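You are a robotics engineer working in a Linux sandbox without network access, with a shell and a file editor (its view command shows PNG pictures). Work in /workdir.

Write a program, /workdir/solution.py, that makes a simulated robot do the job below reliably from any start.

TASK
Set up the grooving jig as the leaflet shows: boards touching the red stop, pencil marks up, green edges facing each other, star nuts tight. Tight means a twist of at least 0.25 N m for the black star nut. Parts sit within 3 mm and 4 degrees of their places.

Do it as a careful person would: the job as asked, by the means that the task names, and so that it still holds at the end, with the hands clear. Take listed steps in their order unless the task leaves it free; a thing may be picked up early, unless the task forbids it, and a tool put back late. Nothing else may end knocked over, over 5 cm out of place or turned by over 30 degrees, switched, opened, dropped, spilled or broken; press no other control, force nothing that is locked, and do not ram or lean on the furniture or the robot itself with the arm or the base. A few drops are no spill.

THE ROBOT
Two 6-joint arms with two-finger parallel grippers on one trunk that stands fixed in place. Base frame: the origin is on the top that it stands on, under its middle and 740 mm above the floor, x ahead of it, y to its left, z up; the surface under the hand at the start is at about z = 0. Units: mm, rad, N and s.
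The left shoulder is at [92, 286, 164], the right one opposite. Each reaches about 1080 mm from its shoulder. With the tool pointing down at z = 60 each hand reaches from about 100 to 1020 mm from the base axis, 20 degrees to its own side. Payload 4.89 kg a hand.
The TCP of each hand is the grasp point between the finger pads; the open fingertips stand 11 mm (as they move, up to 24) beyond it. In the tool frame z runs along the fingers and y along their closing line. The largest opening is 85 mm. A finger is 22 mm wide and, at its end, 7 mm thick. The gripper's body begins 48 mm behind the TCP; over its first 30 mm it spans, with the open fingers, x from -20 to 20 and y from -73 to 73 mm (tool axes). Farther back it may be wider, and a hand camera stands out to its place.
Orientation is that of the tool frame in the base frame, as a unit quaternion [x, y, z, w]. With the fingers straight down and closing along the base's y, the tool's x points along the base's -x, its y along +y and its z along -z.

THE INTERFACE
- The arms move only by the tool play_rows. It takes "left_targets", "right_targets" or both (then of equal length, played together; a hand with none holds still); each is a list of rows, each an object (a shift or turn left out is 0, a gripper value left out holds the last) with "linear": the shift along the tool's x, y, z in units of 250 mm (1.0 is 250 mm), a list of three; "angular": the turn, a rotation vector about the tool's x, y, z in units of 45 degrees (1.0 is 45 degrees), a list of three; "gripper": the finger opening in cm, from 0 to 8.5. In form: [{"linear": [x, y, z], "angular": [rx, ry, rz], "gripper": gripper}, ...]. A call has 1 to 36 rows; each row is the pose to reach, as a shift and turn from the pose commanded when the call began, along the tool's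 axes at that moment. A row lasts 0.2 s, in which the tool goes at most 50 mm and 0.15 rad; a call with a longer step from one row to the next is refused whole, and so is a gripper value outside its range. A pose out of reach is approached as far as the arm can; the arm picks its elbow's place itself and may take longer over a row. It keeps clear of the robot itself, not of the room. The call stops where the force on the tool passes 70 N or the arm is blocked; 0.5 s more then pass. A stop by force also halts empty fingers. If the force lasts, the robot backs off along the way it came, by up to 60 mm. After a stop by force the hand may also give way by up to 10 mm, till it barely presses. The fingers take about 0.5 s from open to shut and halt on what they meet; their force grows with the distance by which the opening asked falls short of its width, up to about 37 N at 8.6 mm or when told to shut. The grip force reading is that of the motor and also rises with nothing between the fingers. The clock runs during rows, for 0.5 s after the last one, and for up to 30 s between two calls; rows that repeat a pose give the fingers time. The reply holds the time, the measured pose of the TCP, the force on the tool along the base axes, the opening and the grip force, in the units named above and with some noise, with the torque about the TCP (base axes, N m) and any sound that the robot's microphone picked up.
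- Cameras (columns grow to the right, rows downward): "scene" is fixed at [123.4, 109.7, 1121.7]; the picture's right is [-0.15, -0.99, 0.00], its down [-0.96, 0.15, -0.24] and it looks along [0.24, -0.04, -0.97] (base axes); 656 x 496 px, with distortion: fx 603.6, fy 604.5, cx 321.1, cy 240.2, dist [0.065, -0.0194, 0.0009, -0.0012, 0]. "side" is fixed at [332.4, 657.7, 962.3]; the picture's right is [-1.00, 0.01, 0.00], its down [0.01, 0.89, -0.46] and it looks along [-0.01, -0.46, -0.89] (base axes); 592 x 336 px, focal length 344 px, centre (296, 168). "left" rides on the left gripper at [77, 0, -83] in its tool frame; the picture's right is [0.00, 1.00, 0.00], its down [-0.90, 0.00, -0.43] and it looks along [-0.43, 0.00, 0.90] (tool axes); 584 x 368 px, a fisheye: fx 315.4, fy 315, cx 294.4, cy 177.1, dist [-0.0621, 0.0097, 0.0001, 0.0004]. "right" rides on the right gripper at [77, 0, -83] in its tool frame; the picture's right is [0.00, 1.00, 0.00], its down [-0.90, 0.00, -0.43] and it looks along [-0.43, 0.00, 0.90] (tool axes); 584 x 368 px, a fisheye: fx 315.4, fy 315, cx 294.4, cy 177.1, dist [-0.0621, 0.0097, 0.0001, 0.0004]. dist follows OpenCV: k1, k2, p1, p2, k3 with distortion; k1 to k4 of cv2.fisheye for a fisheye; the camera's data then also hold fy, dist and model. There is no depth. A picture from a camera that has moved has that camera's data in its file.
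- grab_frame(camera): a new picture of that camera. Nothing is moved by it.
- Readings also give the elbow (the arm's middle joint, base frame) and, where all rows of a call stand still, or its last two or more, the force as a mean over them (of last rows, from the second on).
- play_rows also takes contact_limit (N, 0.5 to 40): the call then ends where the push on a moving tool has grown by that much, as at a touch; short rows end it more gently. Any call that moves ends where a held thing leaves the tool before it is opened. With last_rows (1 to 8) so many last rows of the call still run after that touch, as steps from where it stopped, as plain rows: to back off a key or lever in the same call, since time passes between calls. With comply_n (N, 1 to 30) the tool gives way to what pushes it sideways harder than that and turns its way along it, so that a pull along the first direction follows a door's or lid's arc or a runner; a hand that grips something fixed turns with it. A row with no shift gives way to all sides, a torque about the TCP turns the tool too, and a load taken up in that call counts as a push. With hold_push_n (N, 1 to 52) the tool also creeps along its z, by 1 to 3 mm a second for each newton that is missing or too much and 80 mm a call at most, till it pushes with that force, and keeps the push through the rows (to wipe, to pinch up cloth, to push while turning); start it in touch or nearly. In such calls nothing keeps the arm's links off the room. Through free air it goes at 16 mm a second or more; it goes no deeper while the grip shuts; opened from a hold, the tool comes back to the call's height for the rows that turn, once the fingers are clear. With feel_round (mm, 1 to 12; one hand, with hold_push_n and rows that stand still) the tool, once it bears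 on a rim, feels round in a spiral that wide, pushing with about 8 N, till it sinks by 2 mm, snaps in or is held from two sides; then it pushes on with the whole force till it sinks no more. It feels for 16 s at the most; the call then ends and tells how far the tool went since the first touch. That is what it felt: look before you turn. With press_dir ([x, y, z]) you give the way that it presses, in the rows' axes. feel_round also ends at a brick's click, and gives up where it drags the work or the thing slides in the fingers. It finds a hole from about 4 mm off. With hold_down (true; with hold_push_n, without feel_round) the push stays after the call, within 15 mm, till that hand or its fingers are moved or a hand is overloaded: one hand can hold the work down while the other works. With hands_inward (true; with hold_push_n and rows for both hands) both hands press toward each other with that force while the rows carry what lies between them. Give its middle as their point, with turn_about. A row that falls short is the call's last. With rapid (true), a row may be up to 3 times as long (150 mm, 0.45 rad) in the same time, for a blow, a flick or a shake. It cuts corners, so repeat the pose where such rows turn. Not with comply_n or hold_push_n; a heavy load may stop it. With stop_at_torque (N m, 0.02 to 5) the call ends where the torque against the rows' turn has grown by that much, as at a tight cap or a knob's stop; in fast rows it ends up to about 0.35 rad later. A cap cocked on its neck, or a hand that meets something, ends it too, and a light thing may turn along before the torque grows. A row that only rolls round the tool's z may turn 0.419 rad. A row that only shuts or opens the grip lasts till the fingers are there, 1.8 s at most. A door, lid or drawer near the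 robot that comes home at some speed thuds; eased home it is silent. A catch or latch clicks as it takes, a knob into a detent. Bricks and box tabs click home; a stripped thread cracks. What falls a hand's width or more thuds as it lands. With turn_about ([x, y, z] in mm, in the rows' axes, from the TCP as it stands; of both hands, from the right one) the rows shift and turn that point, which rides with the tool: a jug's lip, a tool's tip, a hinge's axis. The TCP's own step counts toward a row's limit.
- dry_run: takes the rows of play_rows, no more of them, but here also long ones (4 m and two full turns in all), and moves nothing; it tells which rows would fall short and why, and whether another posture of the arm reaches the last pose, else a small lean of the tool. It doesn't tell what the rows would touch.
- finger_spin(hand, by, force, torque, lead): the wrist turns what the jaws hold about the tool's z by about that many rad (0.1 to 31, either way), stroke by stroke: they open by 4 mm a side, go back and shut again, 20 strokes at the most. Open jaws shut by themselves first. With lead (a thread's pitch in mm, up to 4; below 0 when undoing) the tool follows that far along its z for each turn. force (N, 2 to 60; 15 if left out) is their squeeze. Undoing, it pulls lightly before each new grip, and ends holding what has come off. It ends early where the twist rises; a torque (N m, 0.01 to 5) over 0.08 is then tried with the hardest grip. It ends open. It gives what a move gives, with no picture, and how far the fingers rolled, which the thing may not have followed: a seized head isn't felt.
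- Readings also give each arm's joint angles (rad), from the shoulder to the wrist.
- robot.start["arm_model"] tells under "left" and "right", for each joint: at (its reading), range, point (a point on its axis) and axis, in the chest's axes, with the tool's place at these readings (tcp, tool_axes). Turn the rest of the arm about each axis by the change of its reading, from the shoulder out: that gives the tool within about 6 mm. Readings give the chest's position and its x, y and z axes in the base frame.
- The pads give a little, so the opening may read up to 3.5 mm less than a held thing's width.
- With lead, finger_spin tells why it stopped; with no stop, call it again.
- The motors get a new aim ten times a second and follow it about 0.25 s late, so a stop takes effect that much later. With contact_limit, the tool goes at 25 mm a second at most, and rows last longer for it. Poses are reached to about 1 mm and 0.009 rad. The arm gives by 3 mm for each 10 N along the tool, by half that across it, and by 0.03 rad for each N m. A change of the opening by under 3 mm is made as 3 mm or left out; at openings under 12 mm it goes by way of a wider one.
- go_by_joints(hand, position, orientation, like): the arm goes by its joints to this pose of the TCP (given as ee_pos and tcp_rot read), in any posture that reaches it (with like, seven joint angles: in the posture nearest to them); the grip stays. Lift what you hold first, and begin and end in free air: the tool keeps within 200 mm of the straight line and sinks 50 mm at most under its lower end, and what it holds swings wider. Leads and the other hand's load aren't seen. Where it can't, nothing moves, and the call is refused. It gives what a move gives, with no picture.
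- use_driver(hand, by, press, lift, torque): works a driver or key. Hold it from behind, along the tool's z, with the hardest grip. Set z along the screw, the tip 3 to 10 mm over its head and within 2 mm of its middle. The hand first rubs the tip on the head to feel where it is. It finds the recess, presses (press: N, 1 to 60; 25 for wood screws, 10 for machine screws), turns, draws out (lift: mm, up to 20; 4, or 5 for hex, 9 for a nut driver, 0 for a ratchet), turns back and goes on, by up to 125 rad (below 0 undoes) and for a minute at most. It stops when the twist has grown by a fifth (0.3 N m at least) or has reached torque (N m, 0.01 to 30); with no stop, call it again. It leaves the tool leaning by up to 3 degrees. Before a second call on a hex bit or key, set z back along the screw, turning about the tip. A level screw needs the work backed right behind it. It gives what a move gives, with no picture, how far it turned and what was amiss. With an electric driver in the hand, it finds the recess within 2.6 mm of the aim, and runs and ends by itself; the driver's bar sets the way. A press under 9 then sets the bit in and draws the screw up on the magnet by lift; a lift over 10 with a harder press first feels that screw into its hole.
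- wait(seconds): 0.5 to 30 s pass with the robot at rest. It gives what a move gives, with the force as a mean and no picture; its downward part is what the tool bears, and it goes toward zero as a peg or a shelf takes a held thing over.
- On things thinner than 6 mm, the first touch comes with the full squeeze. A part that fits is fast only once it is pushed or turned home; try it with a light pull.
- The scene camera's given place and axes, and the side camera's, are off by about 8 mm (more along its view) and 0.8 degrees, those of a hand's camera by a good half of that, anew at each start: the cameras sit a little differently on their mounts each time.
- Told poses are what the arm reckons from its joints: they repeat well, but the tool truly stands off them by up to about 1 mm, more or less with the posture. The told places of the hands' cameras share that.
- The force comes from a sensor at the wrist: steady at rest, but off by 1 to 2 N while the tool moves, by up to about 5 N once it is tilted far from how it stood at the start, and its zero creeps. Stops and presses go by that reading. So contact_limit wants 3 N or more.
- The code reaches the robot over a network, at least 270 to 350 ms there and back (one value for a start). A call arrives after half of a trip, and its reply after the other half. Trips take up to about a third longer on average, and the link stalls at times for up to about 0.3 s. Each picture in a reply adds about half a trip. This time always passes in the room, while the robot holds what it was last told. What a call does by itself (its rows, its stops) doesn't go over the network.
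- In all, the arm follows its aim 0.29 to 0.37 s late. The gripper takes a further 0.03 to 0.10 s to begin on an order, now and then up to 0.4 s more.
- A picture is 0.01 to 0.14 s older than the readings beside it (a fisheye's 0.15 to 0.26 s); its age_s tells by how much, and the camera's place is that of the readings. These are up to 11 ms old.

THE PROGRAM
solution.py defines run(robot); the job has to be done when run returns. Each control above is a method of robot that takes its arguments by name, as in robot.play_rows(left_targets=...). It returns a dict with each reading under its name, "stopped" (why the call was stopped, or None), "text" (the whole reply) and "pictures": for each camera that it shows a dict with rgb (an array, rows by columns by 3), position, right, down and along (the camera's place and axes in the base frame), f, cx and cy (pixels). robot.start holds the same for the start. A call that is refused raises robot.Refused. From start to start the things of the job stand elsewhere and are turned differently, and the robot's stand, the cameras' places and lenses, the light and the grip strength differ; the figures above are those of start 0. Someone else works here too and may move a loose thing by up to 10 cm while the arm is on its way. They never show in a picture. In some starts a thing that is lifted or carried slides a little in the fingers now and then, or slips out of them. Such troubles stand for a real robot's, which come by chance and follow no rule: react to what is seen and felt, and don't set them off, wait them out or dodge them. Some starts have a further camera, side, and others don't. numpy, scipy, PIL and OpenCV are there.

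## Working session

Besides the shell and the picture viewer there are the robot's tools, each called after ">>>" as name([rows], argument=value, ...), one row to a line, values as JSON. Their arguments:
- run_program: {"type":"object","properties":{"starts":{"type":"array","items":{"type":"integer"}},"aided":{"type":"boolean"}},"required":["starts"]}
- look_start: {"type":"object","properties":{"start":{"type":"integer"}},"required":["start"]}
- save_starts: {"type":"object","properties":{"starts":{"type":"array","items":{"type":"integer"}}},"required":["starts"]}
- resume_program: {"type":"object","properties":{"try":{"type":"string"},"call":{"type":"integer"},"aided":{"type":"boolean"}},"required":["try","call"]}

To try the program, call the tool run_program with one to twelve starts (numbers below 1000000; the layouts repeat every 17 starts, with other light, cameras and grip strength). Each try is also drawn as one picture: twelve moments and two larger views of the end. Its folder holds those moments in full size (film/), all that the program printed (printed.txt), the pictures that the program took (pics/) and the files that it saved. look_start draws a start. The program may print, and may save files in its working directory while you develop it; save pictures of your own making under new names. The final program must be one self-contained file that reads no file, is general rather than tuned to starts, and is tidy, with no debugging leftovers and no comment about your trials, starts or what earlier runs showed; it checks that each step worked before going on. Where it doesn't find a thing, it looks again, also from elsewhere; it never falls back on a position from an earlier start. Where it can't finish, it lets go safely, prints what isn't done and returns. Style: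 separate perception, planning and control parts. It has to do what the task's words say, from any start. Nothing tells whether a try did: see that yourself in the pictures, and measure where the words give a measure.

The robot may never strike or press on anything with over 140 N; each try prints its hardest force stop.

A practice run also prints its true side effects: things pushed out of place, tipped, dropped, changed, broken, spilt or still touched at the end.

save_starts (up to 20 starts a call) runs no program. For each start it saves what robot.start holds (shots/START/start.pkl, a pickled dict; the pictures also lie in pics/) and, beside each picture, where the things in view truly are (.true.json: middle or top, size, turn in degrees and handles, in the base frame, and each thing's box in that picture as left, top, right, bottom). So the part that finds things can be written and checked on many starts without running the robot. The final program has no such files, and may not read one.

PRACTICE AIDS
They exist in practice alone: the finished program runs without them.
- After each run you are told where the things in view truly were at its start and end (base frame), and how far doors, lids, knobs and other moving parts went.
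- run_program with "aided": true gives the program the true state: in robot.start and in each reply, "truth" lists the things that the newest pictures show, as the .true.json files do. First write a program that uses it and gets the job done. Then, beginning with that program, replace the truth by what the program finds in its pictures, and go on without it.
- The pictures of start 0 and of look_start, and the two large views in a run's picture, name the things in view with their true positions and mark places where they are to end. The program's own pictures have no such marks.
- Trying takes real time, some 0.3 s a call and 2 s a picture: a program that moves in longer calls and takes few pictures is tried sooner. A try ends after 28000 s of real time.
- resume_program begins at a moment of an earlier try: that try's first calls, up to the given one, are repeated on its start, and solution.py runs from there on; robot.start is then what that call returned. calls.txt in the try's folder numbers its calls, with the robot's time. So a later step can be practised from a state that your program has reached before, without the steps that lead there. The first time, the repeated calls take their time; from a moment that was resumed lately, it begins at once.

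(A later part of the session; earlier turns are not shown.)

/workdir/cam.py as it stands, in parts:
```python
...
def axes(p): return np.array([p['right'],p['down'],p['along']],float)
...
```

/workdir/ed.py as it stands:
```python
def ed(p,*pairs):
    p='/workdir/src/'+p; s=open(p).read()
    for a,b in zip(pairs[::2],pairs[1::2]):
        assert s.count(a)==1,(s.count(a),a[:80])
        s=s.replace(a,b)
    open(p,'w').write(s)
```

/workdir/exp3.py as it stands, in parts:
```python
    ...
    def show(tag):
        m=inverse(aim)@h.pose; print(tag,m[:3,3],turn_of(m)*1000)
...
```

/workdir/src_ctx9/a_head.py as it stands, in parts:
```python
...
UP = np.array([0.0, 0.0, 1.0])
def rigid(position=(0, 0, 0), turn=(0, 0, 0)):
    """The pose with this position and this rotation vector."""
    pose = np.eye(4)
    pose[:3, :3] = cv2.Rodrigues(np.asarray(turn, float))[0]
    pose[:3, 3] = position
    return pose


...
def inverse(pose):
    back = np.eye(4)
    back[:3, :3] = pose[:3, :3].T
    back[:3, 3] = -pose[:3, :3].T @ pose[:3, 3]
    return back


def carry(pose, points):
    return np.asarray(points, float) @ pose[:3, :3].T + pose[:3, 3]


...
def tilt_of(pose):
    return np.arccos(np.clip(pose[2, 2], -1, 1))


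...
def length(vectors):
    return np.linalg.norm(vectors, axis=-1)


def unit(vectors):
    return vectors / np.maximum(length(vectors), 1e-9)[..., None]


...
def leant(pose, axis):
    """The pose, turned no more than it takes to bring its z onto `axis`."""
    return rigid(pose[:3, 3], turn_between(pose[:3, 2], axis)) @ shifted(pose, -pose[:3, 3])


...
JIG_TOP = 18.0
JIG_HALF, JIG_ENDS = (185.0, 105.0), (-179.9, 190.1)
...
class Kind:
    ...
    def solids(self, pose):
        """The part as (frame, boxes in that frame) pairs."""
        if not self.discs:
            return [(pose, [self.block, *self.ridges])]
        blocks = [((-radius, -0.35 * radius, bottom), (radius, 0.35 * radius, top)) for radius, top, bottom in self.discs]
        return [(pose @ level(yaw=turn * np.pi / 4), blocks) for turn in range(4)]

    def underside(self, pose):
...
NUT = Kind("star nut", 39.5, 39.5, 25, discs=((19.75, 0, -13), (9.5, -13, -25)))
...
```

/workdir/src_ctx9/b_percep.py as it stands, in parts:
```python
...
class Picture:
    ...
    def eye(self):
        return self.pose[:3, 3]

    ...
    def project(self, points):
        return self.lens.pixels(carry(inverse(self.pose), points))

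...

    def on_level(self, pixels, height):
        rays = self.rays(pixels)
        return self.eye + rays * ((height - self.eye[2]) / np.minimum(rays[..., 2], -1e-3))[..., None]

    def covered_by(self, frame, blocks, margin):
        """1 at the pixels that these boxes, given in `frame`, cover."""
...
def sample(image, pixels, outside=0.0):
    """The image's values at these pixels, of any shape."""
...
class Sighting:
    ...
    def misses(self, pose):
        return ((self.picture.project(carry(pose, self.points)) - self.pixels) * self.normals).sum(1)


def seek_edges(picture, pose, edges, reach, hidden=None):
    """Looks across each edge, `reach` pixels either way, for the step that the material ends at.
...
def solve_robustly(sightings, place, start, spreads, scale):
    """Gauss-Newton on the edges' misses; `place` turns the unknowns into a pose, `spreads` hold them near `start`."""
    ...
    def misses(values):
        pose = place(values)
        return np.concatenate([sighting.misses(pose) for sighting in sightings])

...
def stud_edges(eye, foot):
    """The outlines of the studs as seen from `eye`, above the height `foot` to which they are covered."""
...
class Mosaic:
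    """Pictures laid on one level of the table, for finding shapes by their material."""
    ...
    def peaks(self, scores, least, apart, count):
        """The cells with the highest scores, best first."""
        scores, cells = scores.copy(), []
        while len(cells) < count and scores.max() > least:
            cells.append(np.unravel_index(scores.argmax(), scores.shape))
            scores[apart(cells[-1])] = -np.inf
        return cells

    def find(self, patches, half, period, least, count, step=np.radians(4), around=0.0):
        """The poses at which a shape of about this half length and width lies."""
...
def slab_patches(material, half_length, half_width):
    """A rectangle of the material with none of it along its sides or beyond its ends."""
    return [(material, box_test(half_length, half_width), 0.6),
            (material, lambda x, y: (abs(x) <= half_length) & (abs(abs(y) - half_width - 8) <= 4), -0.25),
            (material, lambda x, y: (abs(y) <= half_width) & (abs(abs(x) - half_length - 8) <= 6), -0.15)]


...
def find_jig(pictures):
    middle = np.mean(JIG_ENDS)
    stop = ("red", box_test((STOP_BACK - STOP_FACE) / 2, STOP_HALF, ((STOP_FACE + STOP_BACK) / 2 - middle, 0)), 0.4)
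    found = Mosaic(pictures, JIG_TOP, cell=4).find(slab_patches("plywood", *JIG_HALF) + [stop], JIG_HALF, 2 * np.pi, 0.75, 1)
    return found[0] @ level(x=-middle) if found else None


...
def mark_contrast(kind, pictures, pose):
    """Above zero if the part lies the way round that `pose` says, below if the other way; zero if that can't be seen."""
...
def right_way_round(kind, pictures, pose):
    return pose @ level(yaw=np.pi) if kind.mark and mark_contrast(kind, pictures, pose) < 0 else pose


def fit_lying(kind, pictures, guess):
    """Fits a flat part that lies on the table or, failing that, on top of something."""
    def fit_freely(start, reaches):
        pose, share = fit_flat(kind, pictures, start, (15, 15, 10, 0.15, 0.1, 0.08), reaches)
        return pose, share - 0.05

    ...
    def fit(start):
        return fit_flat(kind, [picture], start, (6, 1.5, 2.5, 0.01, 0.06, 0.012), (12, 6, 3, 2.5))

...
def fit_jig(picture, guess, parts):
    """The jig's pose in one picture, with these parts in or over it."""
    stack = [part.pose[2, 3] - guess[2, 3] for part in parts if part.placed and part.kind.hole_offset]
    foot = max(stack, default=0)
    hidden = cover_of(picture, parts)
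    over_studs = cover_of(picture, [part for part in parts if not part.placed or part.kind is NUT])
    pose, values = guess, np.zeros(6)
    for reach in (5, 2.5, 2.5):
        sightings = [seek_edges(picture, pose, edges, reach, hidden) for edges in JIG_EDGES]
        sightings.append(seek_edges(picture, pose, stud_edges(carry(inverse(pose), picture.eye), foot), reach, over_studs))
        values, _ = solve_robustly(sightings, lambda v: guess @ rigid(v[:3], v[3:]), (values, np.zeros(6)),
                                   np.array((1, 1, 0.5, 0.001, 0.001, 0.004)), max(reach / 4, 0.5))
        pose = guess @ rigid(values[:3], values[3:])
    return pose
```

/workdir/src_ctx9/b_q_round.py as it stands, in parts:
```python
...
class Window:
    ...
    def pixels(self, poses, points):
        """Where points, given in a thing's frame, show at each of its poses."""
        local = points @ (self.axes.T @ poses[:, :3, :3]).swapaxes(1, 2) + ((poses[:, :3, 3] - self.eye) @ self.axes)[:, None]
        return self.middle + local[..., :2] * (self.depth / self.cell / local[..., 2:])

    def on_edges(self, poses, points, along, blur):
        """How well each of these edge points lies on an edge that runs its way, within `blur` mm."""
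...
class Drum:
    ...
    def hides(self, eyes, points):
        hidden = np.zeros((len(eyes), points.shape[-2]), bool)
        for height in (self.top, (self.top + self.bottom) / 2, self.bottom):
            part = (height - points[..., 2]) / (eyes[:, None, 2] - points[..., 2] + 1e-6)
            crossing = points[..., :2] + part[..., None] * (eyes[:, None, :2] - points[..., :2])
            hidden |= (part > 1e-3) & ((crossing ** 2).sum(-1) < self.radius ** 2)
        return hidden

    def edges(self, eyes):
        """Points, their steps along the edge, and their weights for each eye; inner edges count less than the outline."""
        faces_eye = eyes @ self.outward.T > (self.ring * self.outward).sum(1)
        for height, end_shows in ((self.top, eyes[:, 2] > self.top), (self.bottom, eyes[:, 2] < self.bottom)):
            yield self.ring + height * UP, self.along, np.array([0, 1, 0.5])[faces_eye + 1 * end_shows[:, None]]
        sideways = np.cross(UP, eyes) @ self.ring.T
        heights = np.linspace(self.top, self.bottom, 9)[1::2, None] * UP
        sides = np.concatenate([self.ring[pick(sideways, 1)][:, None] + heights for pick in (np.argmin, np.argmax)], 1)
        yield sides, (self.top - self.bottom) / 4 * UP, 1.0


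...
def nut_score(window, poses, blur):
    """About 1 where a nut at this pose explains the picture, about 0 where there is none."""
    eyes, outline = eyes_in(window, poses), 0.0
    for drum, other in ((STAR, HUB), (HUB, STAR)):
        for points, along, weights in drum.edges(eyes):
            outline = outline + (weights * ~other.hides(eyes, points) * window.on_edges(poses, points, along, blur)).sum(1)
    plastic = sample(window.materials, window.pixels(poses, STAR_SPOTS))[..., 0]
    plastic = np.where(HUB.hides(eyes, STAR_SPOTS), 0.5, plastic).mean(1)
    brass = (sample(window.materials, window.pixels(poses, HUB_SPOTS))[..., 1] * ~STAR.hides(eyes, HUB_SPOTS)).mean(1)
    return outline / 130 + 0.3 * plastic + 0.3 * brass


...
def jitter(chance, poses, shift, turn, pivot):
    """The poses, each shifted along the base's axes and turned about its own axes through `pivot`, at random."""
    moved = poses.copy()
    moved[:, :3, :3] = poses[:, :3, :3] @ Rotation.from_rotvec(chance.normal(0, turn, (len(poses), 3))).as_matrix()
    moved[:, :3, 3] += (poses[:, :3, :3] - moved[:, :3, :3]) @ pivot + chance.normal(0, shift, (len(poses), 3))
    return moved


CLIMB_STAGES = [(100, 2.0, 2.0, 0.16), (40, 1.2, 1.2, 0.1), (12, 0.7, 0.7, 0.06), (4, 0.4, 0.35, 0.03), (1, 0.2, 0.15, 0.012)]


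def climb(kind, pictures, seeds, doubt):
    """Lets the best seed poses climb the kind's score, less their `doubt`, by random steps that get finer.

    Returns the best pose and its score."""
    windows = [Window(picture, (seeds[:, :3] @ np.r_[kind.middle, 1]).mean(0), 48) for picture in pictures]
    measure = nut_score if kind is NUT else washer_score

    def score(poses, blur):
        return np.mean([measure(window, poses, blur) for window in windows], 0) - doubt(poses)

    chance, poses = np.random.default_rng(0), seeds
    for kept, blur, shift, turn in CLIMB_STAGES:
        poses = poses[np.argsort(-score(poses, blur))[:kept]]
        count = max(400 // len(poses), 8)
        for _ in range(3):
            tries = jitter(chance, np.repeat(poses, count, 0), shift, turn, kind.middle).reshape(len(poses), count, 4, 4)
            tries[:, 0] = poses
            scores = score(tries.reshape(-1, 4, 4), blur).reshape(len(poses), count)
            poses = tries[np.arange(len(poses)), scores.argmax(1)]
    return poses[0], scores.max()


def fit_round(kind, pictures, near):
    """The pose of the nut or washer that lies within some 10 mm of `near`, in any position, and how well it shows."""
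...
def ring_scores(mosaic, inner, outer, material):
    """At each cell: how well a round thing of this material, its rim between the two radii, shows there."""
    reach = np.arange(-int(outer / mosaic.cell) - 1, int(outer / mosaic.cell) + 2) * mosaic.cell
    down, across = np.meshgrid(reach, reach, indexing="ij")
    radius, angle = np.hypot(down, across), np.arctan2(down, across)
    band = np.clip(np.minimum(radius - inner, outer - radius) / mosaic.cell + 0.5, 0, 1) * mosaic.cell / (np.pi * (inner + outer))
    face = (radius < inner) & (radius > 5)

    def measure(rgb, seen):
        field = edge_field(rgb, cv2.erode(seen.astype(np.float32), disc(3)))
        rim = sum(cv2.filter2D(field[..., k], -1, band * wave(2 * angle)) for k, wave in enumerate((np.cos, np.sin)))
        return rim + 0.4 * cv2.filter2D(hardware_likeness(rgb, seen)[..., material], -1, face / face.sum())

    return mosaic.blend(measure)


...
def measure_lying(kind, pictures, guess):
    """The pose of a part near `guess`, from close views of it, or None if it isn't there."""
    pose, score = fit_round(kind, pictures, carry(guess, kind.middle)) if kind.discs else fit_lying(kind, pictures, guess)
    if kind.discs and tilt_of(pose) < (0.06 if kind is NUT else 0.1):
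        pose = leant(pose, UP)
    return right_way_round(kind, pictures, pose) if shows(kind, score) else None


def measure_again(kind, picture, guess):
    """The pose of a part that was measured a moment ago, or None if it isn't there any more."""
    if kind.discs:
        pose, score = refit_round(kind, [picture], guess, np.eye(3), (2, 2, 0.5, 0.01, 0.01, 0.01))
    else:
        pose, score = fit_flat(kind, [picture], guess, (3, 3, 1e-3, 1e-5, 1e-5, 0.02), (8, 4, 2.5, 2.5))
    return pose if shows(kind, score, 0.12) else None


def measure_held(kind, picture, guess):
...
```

```bash
cd /workdir && grep -n "edge_strength(" src/*.py; sed -n 200,236p src/b_percep.py; sed -n 448,535p src/b_percep.py
```

```text
src/b_percep.py:222:    strength = edge_strength(slope, inner, outer, edges.material)
src/b_percep.py:237:def edge_strength(slope, inner, outer, material):
    """Looks across each edge, `reach` pixels either way, for the step that the material ends at.

    A side face shows as a shade; one that is turned upward is as bright as the top, so its lower edge is sought."""
    rotation = pose[:3, :3]
    outward = edges.outward @ rotation.T
    shows_side = ((unit(picture.eye - carry(pose, edges.points)) * outward).sum(1) > 0.1) & (edges.side_height > 0)
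    shaded = shows_side & (outward[:, 2] < 0.17)
    own_points = edges.points - np.outer((shows_side & ~shaded) * edges.side_height, UP)
    points = carry(pose, own_points)
    pixels = picture.project(points)
    along = unit(picture.project(points + 0.5 * edges.along @ rotation.T) - pixels)
    normals = along[:, ::-1] * (1, -1)
    normals *= np.sign(((picture.project(points + 0.5 * outward) - pixels) * normals).sum(1))[:, None]
    clear = picture.clear if hidden is None else picture.clear * (1 - hidden)
    seen = (sample(clear, pixels) > 0.99) & (sample(clear, pixels + 2 * normals) > 0.99)
    own_points, pixels, along, normals, shaded = (values[seen] for values in (own_points, pixels, along, normals, shaded))

    steps = np.arange(-round(2 * reach) - 5, round(2 * reach) + 6) / 2
    line = pixels[:, None] + steps[:, None] * normals[:, None]
    profile = sum(sample(picture.rgb, line + side * along[:, None]) for side in (-1, 0, 1)) / 3
    slope, inner, outer = profile[:, 6:-4] - profile[:, 4:-6], profile[:, :-10], profile[:, 10:]
    steps, line = steps[5:-5], line[:, 5:-5]
    strength = edge_strength(slope, inner, outer, edges.material)
    strength[shaded] = np.maximum(-slope[shaded].mean(2), 0)
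    peak = np.zeros_like(strength, bool)
    peak[:, 1:-1] = (strength[:, 1:-1] >= strength[:, :-2]) & (strength[:, 1:-1] > strength[:, 2:])
    contrast = strength / (np.maximum(inner, outer).mean(2) + 20)
    score = peak * np.minimum(contrast / 0.12, 1 + contrast) * likeness(inner, edges.material) * sample(clear, line)
    best = (score * np.exp(-0.5 * (steps / reach) ** 2)).argmax(1).clip(1, len(steps) - 2)
    rows = np.arange(len(best))
    before, top, after = (strength[rows, best + k] for k in (-1, 0, 1))
    offsets = steps[best] + 0.25 * np.clip((after - before) / (2 * top - before - after + 1e-6), -1, 1)
    found = score[rows, best] > 0.12
    return Sighting(picture, own_points[found], (pixels + offsets[:, None] * normals)[found], normals[found],
                    np.minimum(score[rows, best], 1)[found], int(seen.sum()))


    Returns the pose and the share of its edges that were found there."""
    def place(values):
        return guess @ rigid(values[:3], values[3:])

    model, values = flat_edges(kind, flush), np.zeros(6)
    hidden = [cover_of(picture, covers) for picture in pictures]
    for reach in reaches:
        groups = [[seek_edges(picture, place(values), edges, reach, cover) for picture, cover in zip(pictures, hidden)]
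                  for edges in model]
        values, _ = solve_robustly(sum(groups, []), place, (values, np.zeros(6)), np.array(spreads), max(reach / 4, 0.5))
    pose = place(values)
    counts = np.array([np.sum([((abs(one.misses(pose)) < 1.2).sum(), one.sought) for one in group], 0) for group in groups])
    weights = np.minimum(counts[:, 1], 8) * (2, 1, 1)[:len(counts)]
    shares = counts[:, 0] / np.maximum(counts[:, 1], 1)
    lengthwise = max(shares[1:]) if counts[1, 1] >= 8 else 1.0
    return pose, min(weights @ shares / max(weights.sum(), 16), 0.2 + 1.5 * lengthwise)


def mark_contrast(kind, pictures, pose):
    """Above zero if the part lies the way round that `pose` says, below if the other way; zero if that can't be seen."""
    material, spots = kind.mark
    sides = []
    for turn in (0, np.pi):
        points = carry(pose @ level(yaw=turn), spots)
        total = weights = 0.0
        for picture in pictures:
            pixels = picture.project(points)
            weight = sample(picture.clear, pixels) * unit(picture.eye - points)[:, 2] ** 4 / length(picture.eye - points) ** 2
            colours = sample(picture.rgb, pixels)
            shows = likeness(colours, material)
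            if material == kind.material:
                beside = np.maximum(*(sample(picture.rgb, picture.project(points + side * pose[:3, 1])).mean(-1) for side in (-10, 10)))
                shows = np.clip((colours.mean(-1) / (beside + 1) - 0.6) / 0.3, 0, 1)
            total, weights = total + (weight * shows).sum(), weights + weight.sum()
        sides.append(total / weights if weights > 0 else 0.5)
    return sides[0] - sides[1]


def pencil_marks_show(picture, board):
    """Whether darker bands cross the top of the board at their even spacing."""
    along = np.arange(-4 * PENCIL_SPACING, 4 * PENCIL_SPACING)
    pixels = picture.project(carry(board, np.stack(np.meshgrid(along, np.arange(-18, 19, 3), [0]), -1)[:, :, 0]))
    colours = sample(picture.rgb, pixels)
    wood = (likeness(colours, "maple") > 0.05).mean(0) > 0.9
    brightness = np.log(colours.mean((0, 2)) + 1)
    dips = (ndimage.median_filter(brightness, 21) - brightness).reshape(8, -1)
    folded = (dips * wood.reshape(8, -1)).sum(0) / np.maximum(wood.reshape(8, -1).sum(0), 1)
    return ndimage.uniform_filter1d(folded, 5, mode="wrap").max() > 0.02


def right_way_round(kind, pictures, pose):
    return pose @ level(yaw=np.pi) if kind.mark and mark_contrast(kind, pictures, pose) < 0 else pose


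def fit_lying(kind, pictures, guess):
    """Fits a flat part that lies on the table or, failing that, on top of something."""
    def fit_freely(start, reaches):
        pose, share = fit_flat(kind, pictures, start, (15, 15, 10, 0.15, 0.1, 0.08), reaches)
        return pose, share - 0.05

    flat = level(*guess[:2, 3], kind.thickness, yaw_of(guess))
    fits = [fit_flat(kind, pictures, flat, (10, 10, 1e-3, 1e-5, 1e-5, 0.06), (10, 5, 2.5, 2.5))]
    if fits[0][1] < 0.7:
        starts = [guess] + [shifted(flat, rise * UP) @ rigid(turn=(0, slope / kind.length, 0)) for rise, slope in
                            ((18, 0), (34, 0), (50, 0), (14, 28), (14, -28), (28, 56), (28, -56), (42, 36), (42, -36))]
        fits += [fit_freely(start, (24, 12, 6, 3, 2.5)) for start in starts]
        best = max(fits[1:], key=lambda fit: fit[1])[0] @ rigid(kind.middle)
        fits += [fit_freely(best @ rigid(turn=(roll, 0, 0)) @ rigid(-kind.middle), (12, 6, 3, 2.5)) for roll in (-0.7, -0.35, 0.35, 0.7)]
    return max(fits, key=lambda fit: fit[1])


def find_flat(kind, pictures, count, height, **region):
    """Up to `count` parts of this kind with their tops near `height`: (pose, how well it shows) pairs."""
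    half = (kind.length / 2, kind.width / 2 - (GREEN_BAND / 2 if kind is RAIL else 0))
    found = []
    for pose in Mosaic(pictures, height, **region).find(slab_patches(kind.material, *half), half, np.pi, 0.35, count):
        views = [picture for picture in pictures if picture.sees(carry(pose, [(x, 0, 0) for x in (-60, 0, 60)])).any()]
        if kind is RAIL:
            ways = [pose @ level(yaw=turn) @ level(y=-GREEN_BAND / 2) for turn in (0, np.pi)]
            fits = [fit for fit in (fit_lying(kind, views, way) for way in ways) if mark_contrast(kind, views, fit[0]) > 0.2]
        else:
            fits = [fit_lying(kind, views, pose)] if views else []
        found += [(right_way_round(kind, views, pose), share) for pose, share in sorted(fits, key=lambda fit: -fit[1])[:1]]
    return found


def fit_held_flat(kind, picture, guess):
    """Fits a flat part between the fingers, where it may have slid or swung."""
```

```bash
cd /workdir && cp solution.py /tmp/before.py && python3 - <<'E'
from ed import ed
ed('a_head.py',
'''        blocks = [((-radius, -0.35 * radius, bottom), (radius, 0.35 * radius, top)) for radius, top, bottom in self.discs]
''','''        blocks = [((-radius, -0.35 * radius, bottom), (radius, 0.35 * radius, top))
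                  for radius, top, bottom in self.discs]
''')
ed('b_percep.py',
'''    def on_level(self, pixels, height):
        rays = self.rays(pixels)
        return self.eye + rays * ((height - self.eye[2]) / np.minimum(rays[..., 2], -1e-3))[..., None]

''','',
'edge_strength(slope, inner, outer, edges.material)','edge_strength(slope, edges.material)',
'def edge_strength(slope, inner, outer, material)','def edge_strength(slope, material)',
'''shaded = (values[seen] for values in (own_points, pixels, along, normals, shaded))''',
'''shaded = (each[seen] for each in (own_points, pixels, along, normals, shaded))''',
'''    found = Mosaic(pictures, JIG_TOP, cell=4).find(slab_patches("plywood", *JIG_HALF) + [stop], JIG_HALF, 2 * np.pi, 0.75, 1)
''','''    patches = slab_patches("plywood", *JIG_HALF) + [stop]
    found = Mosaic(pictures, JIG_TOP, cell=4).find(patches, JIG_HALF, 2 * np.pi, 0.75, 1)
''',
'''        values, _ = solve_robustly(sum(groups, []), place, (values, np.zeros(6)), np.array(spreads), max(reach / 4, 0.5))
''','''        start = (values, np.zeros(6))
        values, _ = solve_robustly(sum(groups, []), place, start, np.array(spreads), max(reach / 4, 0.5))
''',
'''    counts = np.array([np.sum([((abs(one.misses(pose)) < 1.2).sum(), one.sought) for one in group], 0) for group in groups])
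''','''    counts = np.array([np.sum([((abs(one.misses(pose)) < 1.2).sum(), one.sought) for one in group], 0)
                       for group in groups])
''',
'''"""Above zero if the part lies the way round that `pose` says, below if the other way; zero if that can't be seen."""''',
'''"""Above zero if the part lies the way round that `pose` says, below if the other way; zero if it doesn't show."""''',
'''            pixels = picture.project(points)
            weight = sample(picture.clear, pixels) * unit(picture.eye - points)[:, 2] ** 4 / length(picture.eye - points) ** 2
''','''            pixels, sight = picture.project(points), picture.eye - points
            weight = sample(picture.clear, pixels) * unit(sight)[:, 2] ** 4 / length(sight) ** 2
''',
'''                beside = np.maximum(*(sample(picture.rgb, picture.project(points + side * pose[:3, 1])).mean(-1) for side in (-10, 10)))
''','''                beside = np.maximum(*(sample(picture.rgb, picture.project(points + side * pose[:3, 1])).mean(-1)
                                      for side in (-10, 10)))
''',
'''        fits += [fit_freely(best @ rigid(turn=(roll, 0, 0)) @ rigid(-kind.middle), (12, 6, 3, 2.5)) for roll in (-0.7, -0.35, 0.35, 0.7)]
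''','''        fits += [fit_freely(best @ rigid(turn=(roll, 0, 0)) @ rigid(-kind.middle), (12, 6, 3, 2.5))
                 for roll in (-0.7, -0.35, 0.35, 0.7)]
''',
'''            fits = [fit for fit in (fit_lying(kind, views, way) for way in ways) if mark_contrast(kind, views, fit[0]) > 0.2]
''','''            fits = [fit_lying(kind, views, way) for way in ways]
            fits = [fit for fit in fits if mark_contrast(kind, views, fit[0]) > 0.2]
''',
'''        found += [(right_way_round(kind, views, pose), share) for pose, share in sorted(fits, key=lambda fit: -fit[1])[:1]]
''','''        if fits:
            best, share = max(fits, key=lambda fit: fit[1])
            found.append((right_way_round(kind, views, best), share))
''',
'''        sightings.append(seek_edges(picture, pose, stud_edges(carry(inverse(pose), picture.eye), foot), reach, over_studs))
''','''        studs = stud_edges(carry(inverse(pose), picture.eye), foot)
        sightings.append(seek_edges(picture, pose, studs, reach, over_studs))
''')
ed('b_q_round.py',
'''        local = points @ (self.axes.T @ poses[:, :3, :3]).swapaxes(1, 2) + ((poses[:, :3, 3] - self.eye) @ self.axes)[:, None]
''','''        origins = (poses[:, :3, 3] - self.eye) @ self.axes
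        local = points @ (self.axes.T @ poses[:, :3, :3]).swapaxes(1, 2) + origins[:, None]
''',
'''"""Points, their steps along the edge, and their weights for each eye; inner edges count less than the outline."""''',
'''"""Points, their steps along the edge, and their weights for each eye; the outline counts most."""''',
'''            outline = outline + (weights * ~other.hides(eyes, points) * window.on_edges(poses, points, along, blur)).sum(1)
''','''            in_view = weights * ~other.hides(eyes, points)
            outline = outline + (in_view * window.on_edges(poses, points, along, blur)).sum(1)
''',
'''(12, 0.7, 0.7, 0.06), (4, 0.4, 0.35, 0.03), (1, 0.2, 0.15, 0.012)]''',
'''(12, 0.7, 0.7, 0.06), (4, 0.4, 0.35, 0.03),
                (1, 0.2, 0.15, 0.012)]    # poses kept, blur, shift, turn''',
'''            tries = jitter(chance, np.repeat(poses, count, 0), shift, turn, kind.middle).reshape(len(poses), count, 4, 4)
''','''            tries = jitter(chance, np.repeat(poses, count, 0), shift, turn, kind.middle).reshape(-1, count, 4, 4)
''',
'''    band = np.clip(np.minimum(radius - inner, outer - radius) / mosaic.cell + 0.5, 0, 1) * mosaic.cell / (np.pi * (inner + outer))
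''','''    band = np.clip(np.minimum(radius - inner, outer - radius) / mosaic.cell + 0.5, 0, 1)
    band = band * mosaic.cell / (np.pi * (inner + outer))
''',
'''    found = []
    for cell in mosaic.peaks(scores, 0.2, lambda cell: length(mosaic.points - mosaic.points[cell]) < 0.8 * kind.width, count):
''','''    found, apart = [], 0.8 * kind.width
    for cell in mosaic.peaks(scores, 0.2, lambda cell: length(mosaic.points - mosaic.points[cell]) < apart, count):
''',
'''    pose, score = fit_round(kind, pictures, carry(guess, kind.middle)) if kind.discs else fit_lying(kind, pictures, guess)
    if kind.discs and tilt_of(pose) < (0.06 if kind is NUT else 0.1):
        pose = leant(pose, UP)
''','''    if kind.discs:
        pose, score = fit_round(kind, pictures, carry(guess, kind.middle))
        if tilt_of(pose) < (0.06 if kind is NUT else 0.1):
            pose = leant(pose, UP)
    else:
        pose, score = fit_lying(kind, pictures, guess)
''')
E
grep -n "\.rays(" src/*.py; sed -n 286,660p src/c_plan.py
```

```text
src/b_percep.py:18:        self.all_rays = self.rays(np.stack([columns, rows], -1)).astype(np.float32)
src/b_percep.py:65:        return self.lens.rays(pixels) @ self.pose[:3, :3].T


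class Space:
    """The room that one arm has, with its fingers at some opening and perhaps a load in them."""

    MARGIN = 12.0
    SHYNESS = np.r_[8, 8, 12, 16, 29, 29, np.full(16, 16)]    # how far the robot keeps its hand off the balls of its own arm

    def __init__(self, arm, obstacles, other_arm, gap, load=()):
        self.arm, self.obstacles, self.other_arm = arm, obstacles, other_arm
        self.body = Boxes([(np.eye(4), hand_blocks(gap)), (np.eye(4), CAMERA_BLOCK), *load])

    def clearance(self, poses):
        """The least distance to anything at each of these tool poses; below zero also out of reach."""
        poses = np.asarray(poses)
        balls = self.arm.balls(poses)
        near = np.concatenate([balls[:, :self.arm.BALLS_TO_ELBOW], np.tile(self.other_arm, (len(poses), 1, 1))], 1)
        near[..., :3] = (near[..., :3] - poses[:, None, :3, 3]) @ poses[:, :3, :3]
        near[..., 3] += np.resize(self.SHYNESS, near.shape[1])
        between = length(balls[:, :, None, :3] - self.other_arm[:, :3]) - balls[:, :, None, 3] - self.other_arm[:, 3]
        gaps = [self.body.gap_to_boxes(poses, self.obstacles), self.body.gap_to_balls(near), between.min((1, 2)) - 15,
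                self.obstacles.gap_to_balls(balls[:, self.arm.BALLS_OF_FOOT:]) - 5]
        return np.where(self.arm.solve(poses)[2] > 0.04, np.min(gaps, 0), -1e3)

    def along(self, poses):
        return self.clearance(self.arm.rows_through(poses, 15, 0.08)).min()

    def route(self, start, goal):
        """Poses through which the tool gets clear from start to goal, or None."""
        ends = self.clearance([start, goal])
        if ends[1] < 0:
            return None
        needed = min(self.MARGIN, ends.min() - 1)

        def free(*poses):
            return self.along(poses) >= needed

        def ways():
            yield []
            for lift in (0, 50):
                rises = [(end, max(start[2, 3], goal[2, 3]) + lift - end[2, 3]) for end in (start, goal)]
                yield [shifted(end, rise * UP) for end, rise in rises if rise > 1]
            outward, inward, stops = [], [], self.stops_between(start, goal)
            for stop in stops[self.clearance(stops) > needed][:120]:
                if free(start, stop):
                    outward.append(stop)
                    yield from ([stop, *more] for more in [[]] + [[other] for other in inward[:4]])
                if free(stop, goal):
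                    inward.append(stop)
                    yield from ([other, stop] for other in outward[:4])

        return next(([*way, goal] for way in ways() if free(start, *way, goal)), None)

    def stops_between(self, start, goal):
        """Poses scattered about the arc round the arm's foot, none lower than its lower end; the nearest to it first."""
        chance, cost = np.random.default_rng(0), np.array([1, 1, 1, 300, 300, 300, 150])
        start, goal = self.arm.split(start), self.arm.split(goal)
        shares = np.clip(chance.uniform(-0.2, 1.2, 500), 0, 1)
        ends = np.array([start, goal])[:, :2] - self.arm.base[:2]
        radii, angles = (np.interp(shares, (0, 1), both) for both in (length(ends), np.arctan2(ends[:, 1], ends[:, 0])))
        stops = start + shares[:, None] * (goal - start)
        stops[:, :3] = self.arm.base + radii[:, None] * heading(angles)
        stops[:, 2] = chance.uniform(min(start[2], goal[2]), max(start[2], goal[2]) + 120, 500)
        scatter = chance.uniform(0.5, 2, (500, 1)) * chance.normal(0, (90, 90, 0, 0, 0, 0, 0.5), stops.shape)
        stops += scatter
        order = np.argsort(length((stops - start) * cost) + length((stops - goal) * cost) + length(scatter * cost))
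        return np.array([self.arm.join(stop) for stop in stops[order]])


PARKED = {"left": tool_pose((300, 720, 400), 0.8), "right": tool_pose((300, -720, 400), -0.8)}
OTHER_SIDE = {"left": "right", "right": "left"}
GRIP_DEPTH, PINCH_START, RELEASE, MOST_SLANT = 9.5, 2.5, 4.5, np.radians(56)
ROUND_YAWS = np.radians(np.add.outer((0, 30, 15, 45), np.arange(0, 360, 60))).ravel()


def lift_for(kind):
    """How high a part is lifted: over all that lies about, and a long part higher, as it may swing."""
    return 72 + 0.09 * kind.length


@dataclass
class Grip:
    """A way to hold a part: `hold` is the tool's pose in the part's frame."""
    side: str
    part: Part
    hold: np.ndarray
    opening: float

    def tool_at(self, part_pose):
        return part_pose @ self.hold


def is_pinch(kind, hold):
    return kind is WASHER and carry(inverse(hold), kind.middle)[2] > tip_reach(kind.width)


def hold_with_tips_at(kind, tips):
    return tips @ rigid((0, 0, -tip_reach(kind.width)))


def flat_holds(kind, plain):
    """Holds across a flat part, handiest first; `plain` ones are upright and near its middle."""
    offsets = np.arange(0, 46 if plain else kind.length / 2 - 14, 15)
    leans = (0,) if plain else np.radians((0, 15, -15, 30, -30))
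    options = itertools.product(np.r_[offsets, -offsets[1:]], leans, (GRIP_DEPTH, GRIP_DEPTH - 2), (0, np.pi))
    for offset, lean, depth, yaw in sorted(options, key=lambda one: abs(one[0]) + 120 * abs(one[1]) - 20 * one[2]):
        yield hold_with_tips_at(kind, tool_pose((offset, 0, 8 * abs(np.sin(lean)) - depth), yaw, lean))


def straight_holds(kind):
    """Holds along a round part's axis; a nut is best taken between its lobes."""
    for depth, yaw in itertools.product((13, 10) if kind is NUT else (4.5,), ROUND_YAWS):
        yield hold_with_tips_at(kind, tool_pose((0, 0, -depth), yaw))


def level_diameters(part):
    """The yaws at which level fingers close along a diameter of a round part."""
    axis = part.pose[:3, 2]
    if abs(axis[2]) > (0.97 if part.kind is NUT else 0.995):
        return yaw_of(part.pose) + ROUND_YAWS[:12 if part.kind is NUT else None]
    return np.arctan2(axis[1], axis[0]) + np.array([0, np.pi])


def rim_holds(part):
    """Holds on a round part's rim with the fingers level, those first that lie nearest to its axis."""
    seats = ((0, 6.5), (4, 5), (-4, 5), (7, 3), (-7, 3)) if part.kind is NUT else ((0, 4), (5, 3), (-5, 3), (8.5, 3), (-8.5, 3))
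    pitches = np.radians((0, 12, -12, 24, -24, 35, -35, 45, -45, 55, -55))
    holds = []
    for yaw, pitch, (aside, beyond) in itertools.product(level_diameters(part), pitches, seats):
        tips = tool_pose(part.middle, yaw, pitch) @ rigid((aside, 0, beyond))
        holds.append(hold_with_tips_at(part.kind, inverse(part.pose) @ tips))
    return sorted(holds, key=lambda hold: round(slant_of(hold) / 0.1))


def pinch_holds(part):
    """Upright fingertips ride up over a washer that lies flat; their corners take it, once they have felt their way down."""
    leans = np.radians((-40, -30, -50, 30, -22, 22))
    for aside, lean, yaw in itertools.product((0, 2, -2), leans, level_diameters(part)):
        corner = tool_pose(part.middle + PINCH_START * UP + aside * heading(yaw), yaw, lean)
        yield hold_with_tips_at(WASHER, inverse(part.pose) @ corner @ level(x=-np.sign(lean) * FINGER_HALF))


def fitting_holds(part):
    """The holds in which a part can be fitted to the jig."""
    if not part.kind.discs:
        return list(flat_holds(part.kind, True))
    if part.kind is NUT:
        return list(straight_holds(NUT))
    return [*straight_holds(WASHER), *(rim_holds(part) if tilt_of(part.pose) > 0.1 else ()), *pinch_holds(part)]


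def moving_holds(part):
    """The holds in which a part can be laid elsewhere."""
    return rim_holds(part) if part.kind is NUT else fitting_holds(part) if part.kind is WASHER else list(flat_holds(part.kind, False))


def resting_poses(grip):
    """Ways in which the held part can lie at the origin, as lists: upright first, then a nut on its side and on its rim."""
    kind = grip.part.kind
    fall = 4.5 if kind is WASHER else 0.0
    square = level(yaw=-np.arctan2(-grip.hold[0, 1], grip.hold[1, 1]))
    for tilt in np.radians((0, 49, 86) if kind is NUT else (0,)):
        poses = [rigid(turn=(0, sign * tilt, 0)) @ square for sign in ((1, -1) if tilt else (1,))]
        poses = [shifted(pose, (fall - kind.underside(pose)) * UP) for pose in poses if slant_of(grip.tool_at(pose)) < MOST_SLANT]
        yield [level(yaw=turn * np.pi / 4) @ pose for pose in poses for turn in range(8)]


class Planner:
    """Chooses arms, viewpoints, grips and places to put things down; one arm works while the other is parked."""

    def __init__(self, scene, arms):
        self.scene, self.arms = scene, arms
        self.parked = {side: arm.balls(PARKED[side][None])[0] for side, arm in arms.items()}
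        self.working, self.failed_grips, self.chance = "right", [], np.random.default_rng(0)

    def space(self, side, gap, without=None, load=(), other_arm=None):
        other_arm = self.parked[OTHER_SIDE[side]] if other_arm is None else other_arm
        return Space(self.arms[side], self.scene.obstacles(side, without), other_arm, gap, load)

    def sides_for(self, point):
        """The arms, the handier one first."""
        def awkwardness(side):
            return abs(length((point - self.arms[side].base)[:2]) - 450) - 120 * (side == self.working)

        return sorted(self.arms, key=awkwardness)

    def viewpoints(self, point, height, count, facing=0.0):
        """An arm, and up to `count` poses about `height` over the point from which its camera sees it from different sides."""
        yaws = facing + np.radians((0, 90, -90, 45, -45, 135, -135, 180))
        for extra, back, pitch in ((0, 0, 0), (30, 60, 0), (30, -80, -0.45), (120, 0, -0.2), (120, 110, 0.15), (120, -150, -0.6)):
            poses = np.array([tool_pose(point + (height + extra) * UP - back * heading(yaw), yaw, pitch) for yaw in yaws])
            for side in self.sides_for(point):
                free = np.flatnonzero(self.space(side, FULL_GAP).clearance(poses) > Space.MARGIN + 3)
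                if len(free) >= count:
                    others = sorted(free[1:], key=lambda k: abs(abs(wrap(yaws[k] - yaws[free[0]])) - 1.6))
                    return side, list(poses[[free[0], *others][:count]])
        return self.working, []

    def reachable(self, space, poses, lift):
        """Yields the indices of the tool poses that can be come down to from `lift` above."""
        for index, pose in enumerate(poses):
            column = np.array([shifted(pose, height * UP) for height in (0, 20, 45, lift)])
            if space.arm.solve(column)[2].min() > 0.08 and all(space.clearance(part).min() > 1.2 for part in (column[:1], column[1:])):
                yield index

    def reaches(self, side, pose, gap, part=None, lift=72):
        return bool(list(self.reachable(self.space(side, gap, part), [pose], lift)))

    def headroom(self, grip, pose):
        """How high the part is to be lifted from this pose: less than usual where its end would meet the robot's shoulder."""
        kind = grip.part.kind
        heights = np.linspace(lift_for(kind), 30, 8)
        space = self.space(grip.side, kind.width, grip.part, kind.solids(inverse(grip.hold)))
        room = space.clearance([shifted(grip.tool_at(pose), height * UP) for height in heights])
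        return heights[0 if room[0] > 0 else np.argmax(np.minimum(room, Space.MARGIN))]

    def has_failed(self, tool):
        return any(length((tool - failed)[:3, 3]) < 6 and abs(tool[:3, 1] @ failed[:3, 1]) > 0.98 for failed in self.failed_grips)

    def grips(self, part, holds):
        """Yields the grips by which the part can be taken, in the order of the holds."""
        kind, sides = part.kind, self.sides_for(part.middle)
        ajar, shut = ({side: self.space(side, kind.width + spare, part) for side in sides} for spare in (6, 0))
        if self.scene.on_ridge(part):
            holds = [hold for hold in holds if not is_pinch(kind, hold)]
        for hold, side in itertools.product(holds, sides):
            tool = part.pose @ hold
            if slant_of(tool) > MOST_SLANT or self.has_failed(tool):
                continue
            if list(self.reachable(ajar[side], [tool], lift_for(kind))) and shut[side].clearance([tool])[0] > 0.8:
                spares = () if is_pinch(kind, hold) else (18, 12)
                spare = next((spare for spare in spares if self.reaches(side, tool, kind.width + spare, part)), 6)
                yield Grip(side, part, hold, kind.width + spare)

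    def landings(self, grip, places):
        """Yields those of the places where the grip can put the part down."""
        space = self.space(grip.side, grip.part.kind.width + RELEASE, grip.part)
        for index in self.reachable(space, (grip.tool_at(place) for place in places), lift_for(grip.part.kind)):
            if self.headroom(grip, places[index]) == lift_for(grip.part.kind):
                yield places[index]

    def transfer(self, part, places):
        """A grip that takes the part straight to one of the places, and that place; or None."""
        for grip in itertools.islice(self.grips(part, fitting_holds(part)), 60):
            if part.kind is NUT and not self.can_spin(grip.side, grip.tool_at(places[0]), part):
                continue
            start = self.arms[grip.side].split(grip.tool_at(part.pose))[6]
            handiest = sorted(places, key=lambda place: abs(self.arms[grip.side].split(grip.tool_at(place))[6] - start / 2))
            for place in self.landings(grip, handiest):
                return grip, place
        return None

    def handiest(self, parts, places):
        """The part to take next: one that lies on top, that can go straight to its place, and that is near."""
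        parts = sorted(parts, key=lambda part: length(part.middle - places[0][:3, 3]) - 100 * (part.middle[2] > 24))
        return next((part for plan in (self.transfer, self.regrip) for part in parts if plan(part, places)), parts[0])

    def squaring_pushes(self, slack):
        """(slot, start, travel, fingers' gap) of the pushes that the boards need, sideways first, in the jig's frame."""
        from_afar, sideways, lengthways = [], [], []
        for slot, fence in zip(self.scene.slots_of(BOARD), self.scene.slots_of(STRIP)):
            lies, sign = inverse(self.scene.jig) @ slot.part.pose, np.sign(slot.pose[1, 3])
            edge = (sign * carry(lies, [(x * STRIP.length / 2, sign * BOARD.width / 2, 0) for x in (-1, 1)])[:, 1]).max()
            if edge > BOARD.width + slack and fence.part is None:
                sideways.append((slot, level(0, sign * (edge + 16), 4, -sign * np.pi / 2), edge + 5.5 - BOARD.width, 66))
            short = (slot.pose - lies)[0, 3]
            if short > 22:
                from_afar.append((slot, level(*carry(lies, (-BOARD.length / 2 - 19, 0, 0))[:2], 4), short, 0))
            elif short > slack:
                lengthways.append((slot, level(lies[0, 3] - BOARD.length / 2 - 19, slot.pose[1, 3], 4), short + 11, 0))
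        return from_afar or sideways + lengthways

    def fingertips_at(self, spot, gap, may_lean):
        """An arm, and its pose with the fingertips at the spot and closing along its y, as upright as can be; or None."""
        axes = [(0, 1, 0), (0, -1, 0)] + ([(1, 0, 0), (-1, 0, 0)] if gap == 0 else [])
        leans = [np.zeros(3)] + [angle * np.array(axis) for angle in (0.2, 0.35, 0.5) for axis in axes if may_lean]
        for lean, side, yaw in itertools.product(leans, self.sides_for(spot[:3, 3]), (0, np.pi)):
            pose = spot @ rigid(10 * np.sin(length(lean)) * UP, lean) @ tool_pose(tip_reach(gap) * UP, yaw)
            if self.reaches(side, pose, gap):
                return side, pose
        return None

    def can_spin(self, side, tool, part):
        """Whether this arm has room to turn its wrist at the tool's pose, or as much as the other has."""
        poses = [tool @ level(yaw=turn * np.pi / 8) for turn in range(16)]
        room = {one: (self.space(one, 58, part).clearance(poses) > 3).sum() for one in self.arms}
        return room[side] >= room[OTHER_SIDE[side]]

    def free_places(self, part, poses):
        """The poses, moved to where the part lies well clear of all else and within easy reach; the best first."""
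        spots = np.mgrid[220:541:32, -640:641:32, 0:1].reshape(3, -1).T
        feet = np.array([arm.base * (1, 1, 0) for arm in self.arms.values()])
        spots = spots[(length(spots[:, None] - feet).min(1) > 275) & self.scene.on_bench(spots, 70)]
        others = Boxes(self.scene.things(part) + [(self.scene.jig, Scene.BENCH_ENDS)]
                       + [(level(*foot), ((-85, -85, 0), (85, 85, 100))) for foot in feet])
        options = []
        for pose in poses:
            places = np.array([shifted(pose, spot) for spot in spots])
            room = Boxes([(np.eye(4), part.kind.block)]).gap_to_boxes(places, others)
            cost = length(spots[:, :2] - part.middle[:2]) - 6 * np.minimum(room, 70)
            options += [(cost[k], places[k]) for k in np.argsort(cost)[:16] if room[k] > 20]
        return [place for _, place in sorted(options, key=lambda option: option[0])]

    def resting_place(self, grip):
        """A free place on the table for the held part, as upright as the grip allows; or None."""
        for poses in resting_poses(grip):
            for place in self.landings(grip, self.free_places(grip.part, poses)):
                return place
        return None

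    def neighbours(self, part):
        """The loose parts that may hem this one in, nearest first."""
        body = Boxes(part.kind.solids(part.pose))
        gaps = {other: body.gap_to(Boxes(other.kind.solids(other.pose)))
                for kind in (BOARD, STRIP, RAIL, NUT) for other in self.scene.loose(kind) if other is not part}
        return sorted((other for other in gaps if gaps[other] < 25), key=gaps.get)

    def regrip(self, part, places=()):
        """A grip, and a free place on the table from where the part is better to take to `places`; or None."""
        grips = list(itertools.islice(self.grips(part, moving_holds(part)), 40))
        for rank in range(3 if part.kind is NUT else 1):
            for grip in grips:
                poses = list(resting_poses(grip))[rank]
                if poses and (rank == 0 or not places or tilt_of(poses[0]) < tilt_of(part.pose) - 0.3):
                    for place in itertools.islice(self.landings(grip, self.free_places(part, poses)), 8):
                        with lying_at(part, place):
                            if rank or not places or self.transfer(part, places):
                                return grip, place
        return None

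    def slides(self, part):
        """Yields straight shifts, short ones first, that bring the part to where the fingers get round it."""
        others, body = Boxes(self.scene.things(part)), Boxes(part.kind.solids(shifted(part.pose, 3 * UP)))
        least = min(body.gap_to(others), 1) - 1
        lanes = [yaw_of(pose) for pose in (self.scene.jig, *(board.pose for board in self.scene.loose(HARDWARE_BOARD)))]
        ways = np.r_[np.add.outer(lanes, np.arange(4) * np.pi / 2).ravel(), np.arange(12) * np.pi / 6]
        for distance, way in itertools.product((28, 12, 52, 92, 152, 232, 6), heading(self.chance.permutation(ways))):
            path = np.array([rigid(step * way) for step in np.linspace(0, distance, distance // 4 + 1)])
            end = path[-1] @ part.pose
            if body.gap_to_boxes(path, others).min() > least and self.scene.on_bench(end[:3, 3], 45):
                with lying_at(part, end):
                    helps = next(self.grips(part, moving_holds(part)[:150:2]), None)
                if helps:
                    yield distance * way

    def drag(self, part):
        """For a part that the fingers can't get round: an arm, its pose on top of the part, and a shift to a freer spot."""
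        upside_down = rigid(turn=(np.pi, 0, 0)) @ part.pose
        top = np.r_[part.middle[:2], -part.kind.underside(upside_down)] if part.kind.discs else part.pose[:3, 3]
        for shift in itertools.islice(self.slides(part), 8):
            along = level(*top + 3 * UP, np.arctan2(shift[1], shift[0]))
            for aside, turn in itertools.product((0, 5, -5, 9, -9), (0, np.pi / 2)):
                plan = self.fingertips_at(along @ level(yaw=turn) @ level(y=aside), 0, True)
                if plan and self.space(plan[0], 0, part).along([plan[1], shifted(plan[1], shift)]) > 1:
                    return *plan, shift
        return None


@contextlib.contextmanager
def lying_at(part, pose):
    """Lets plans be made as if the part lay at this pose."""
    now, part.pose = part.pose, pose
    try:
        yield
    finally:
        part.pose = now
```

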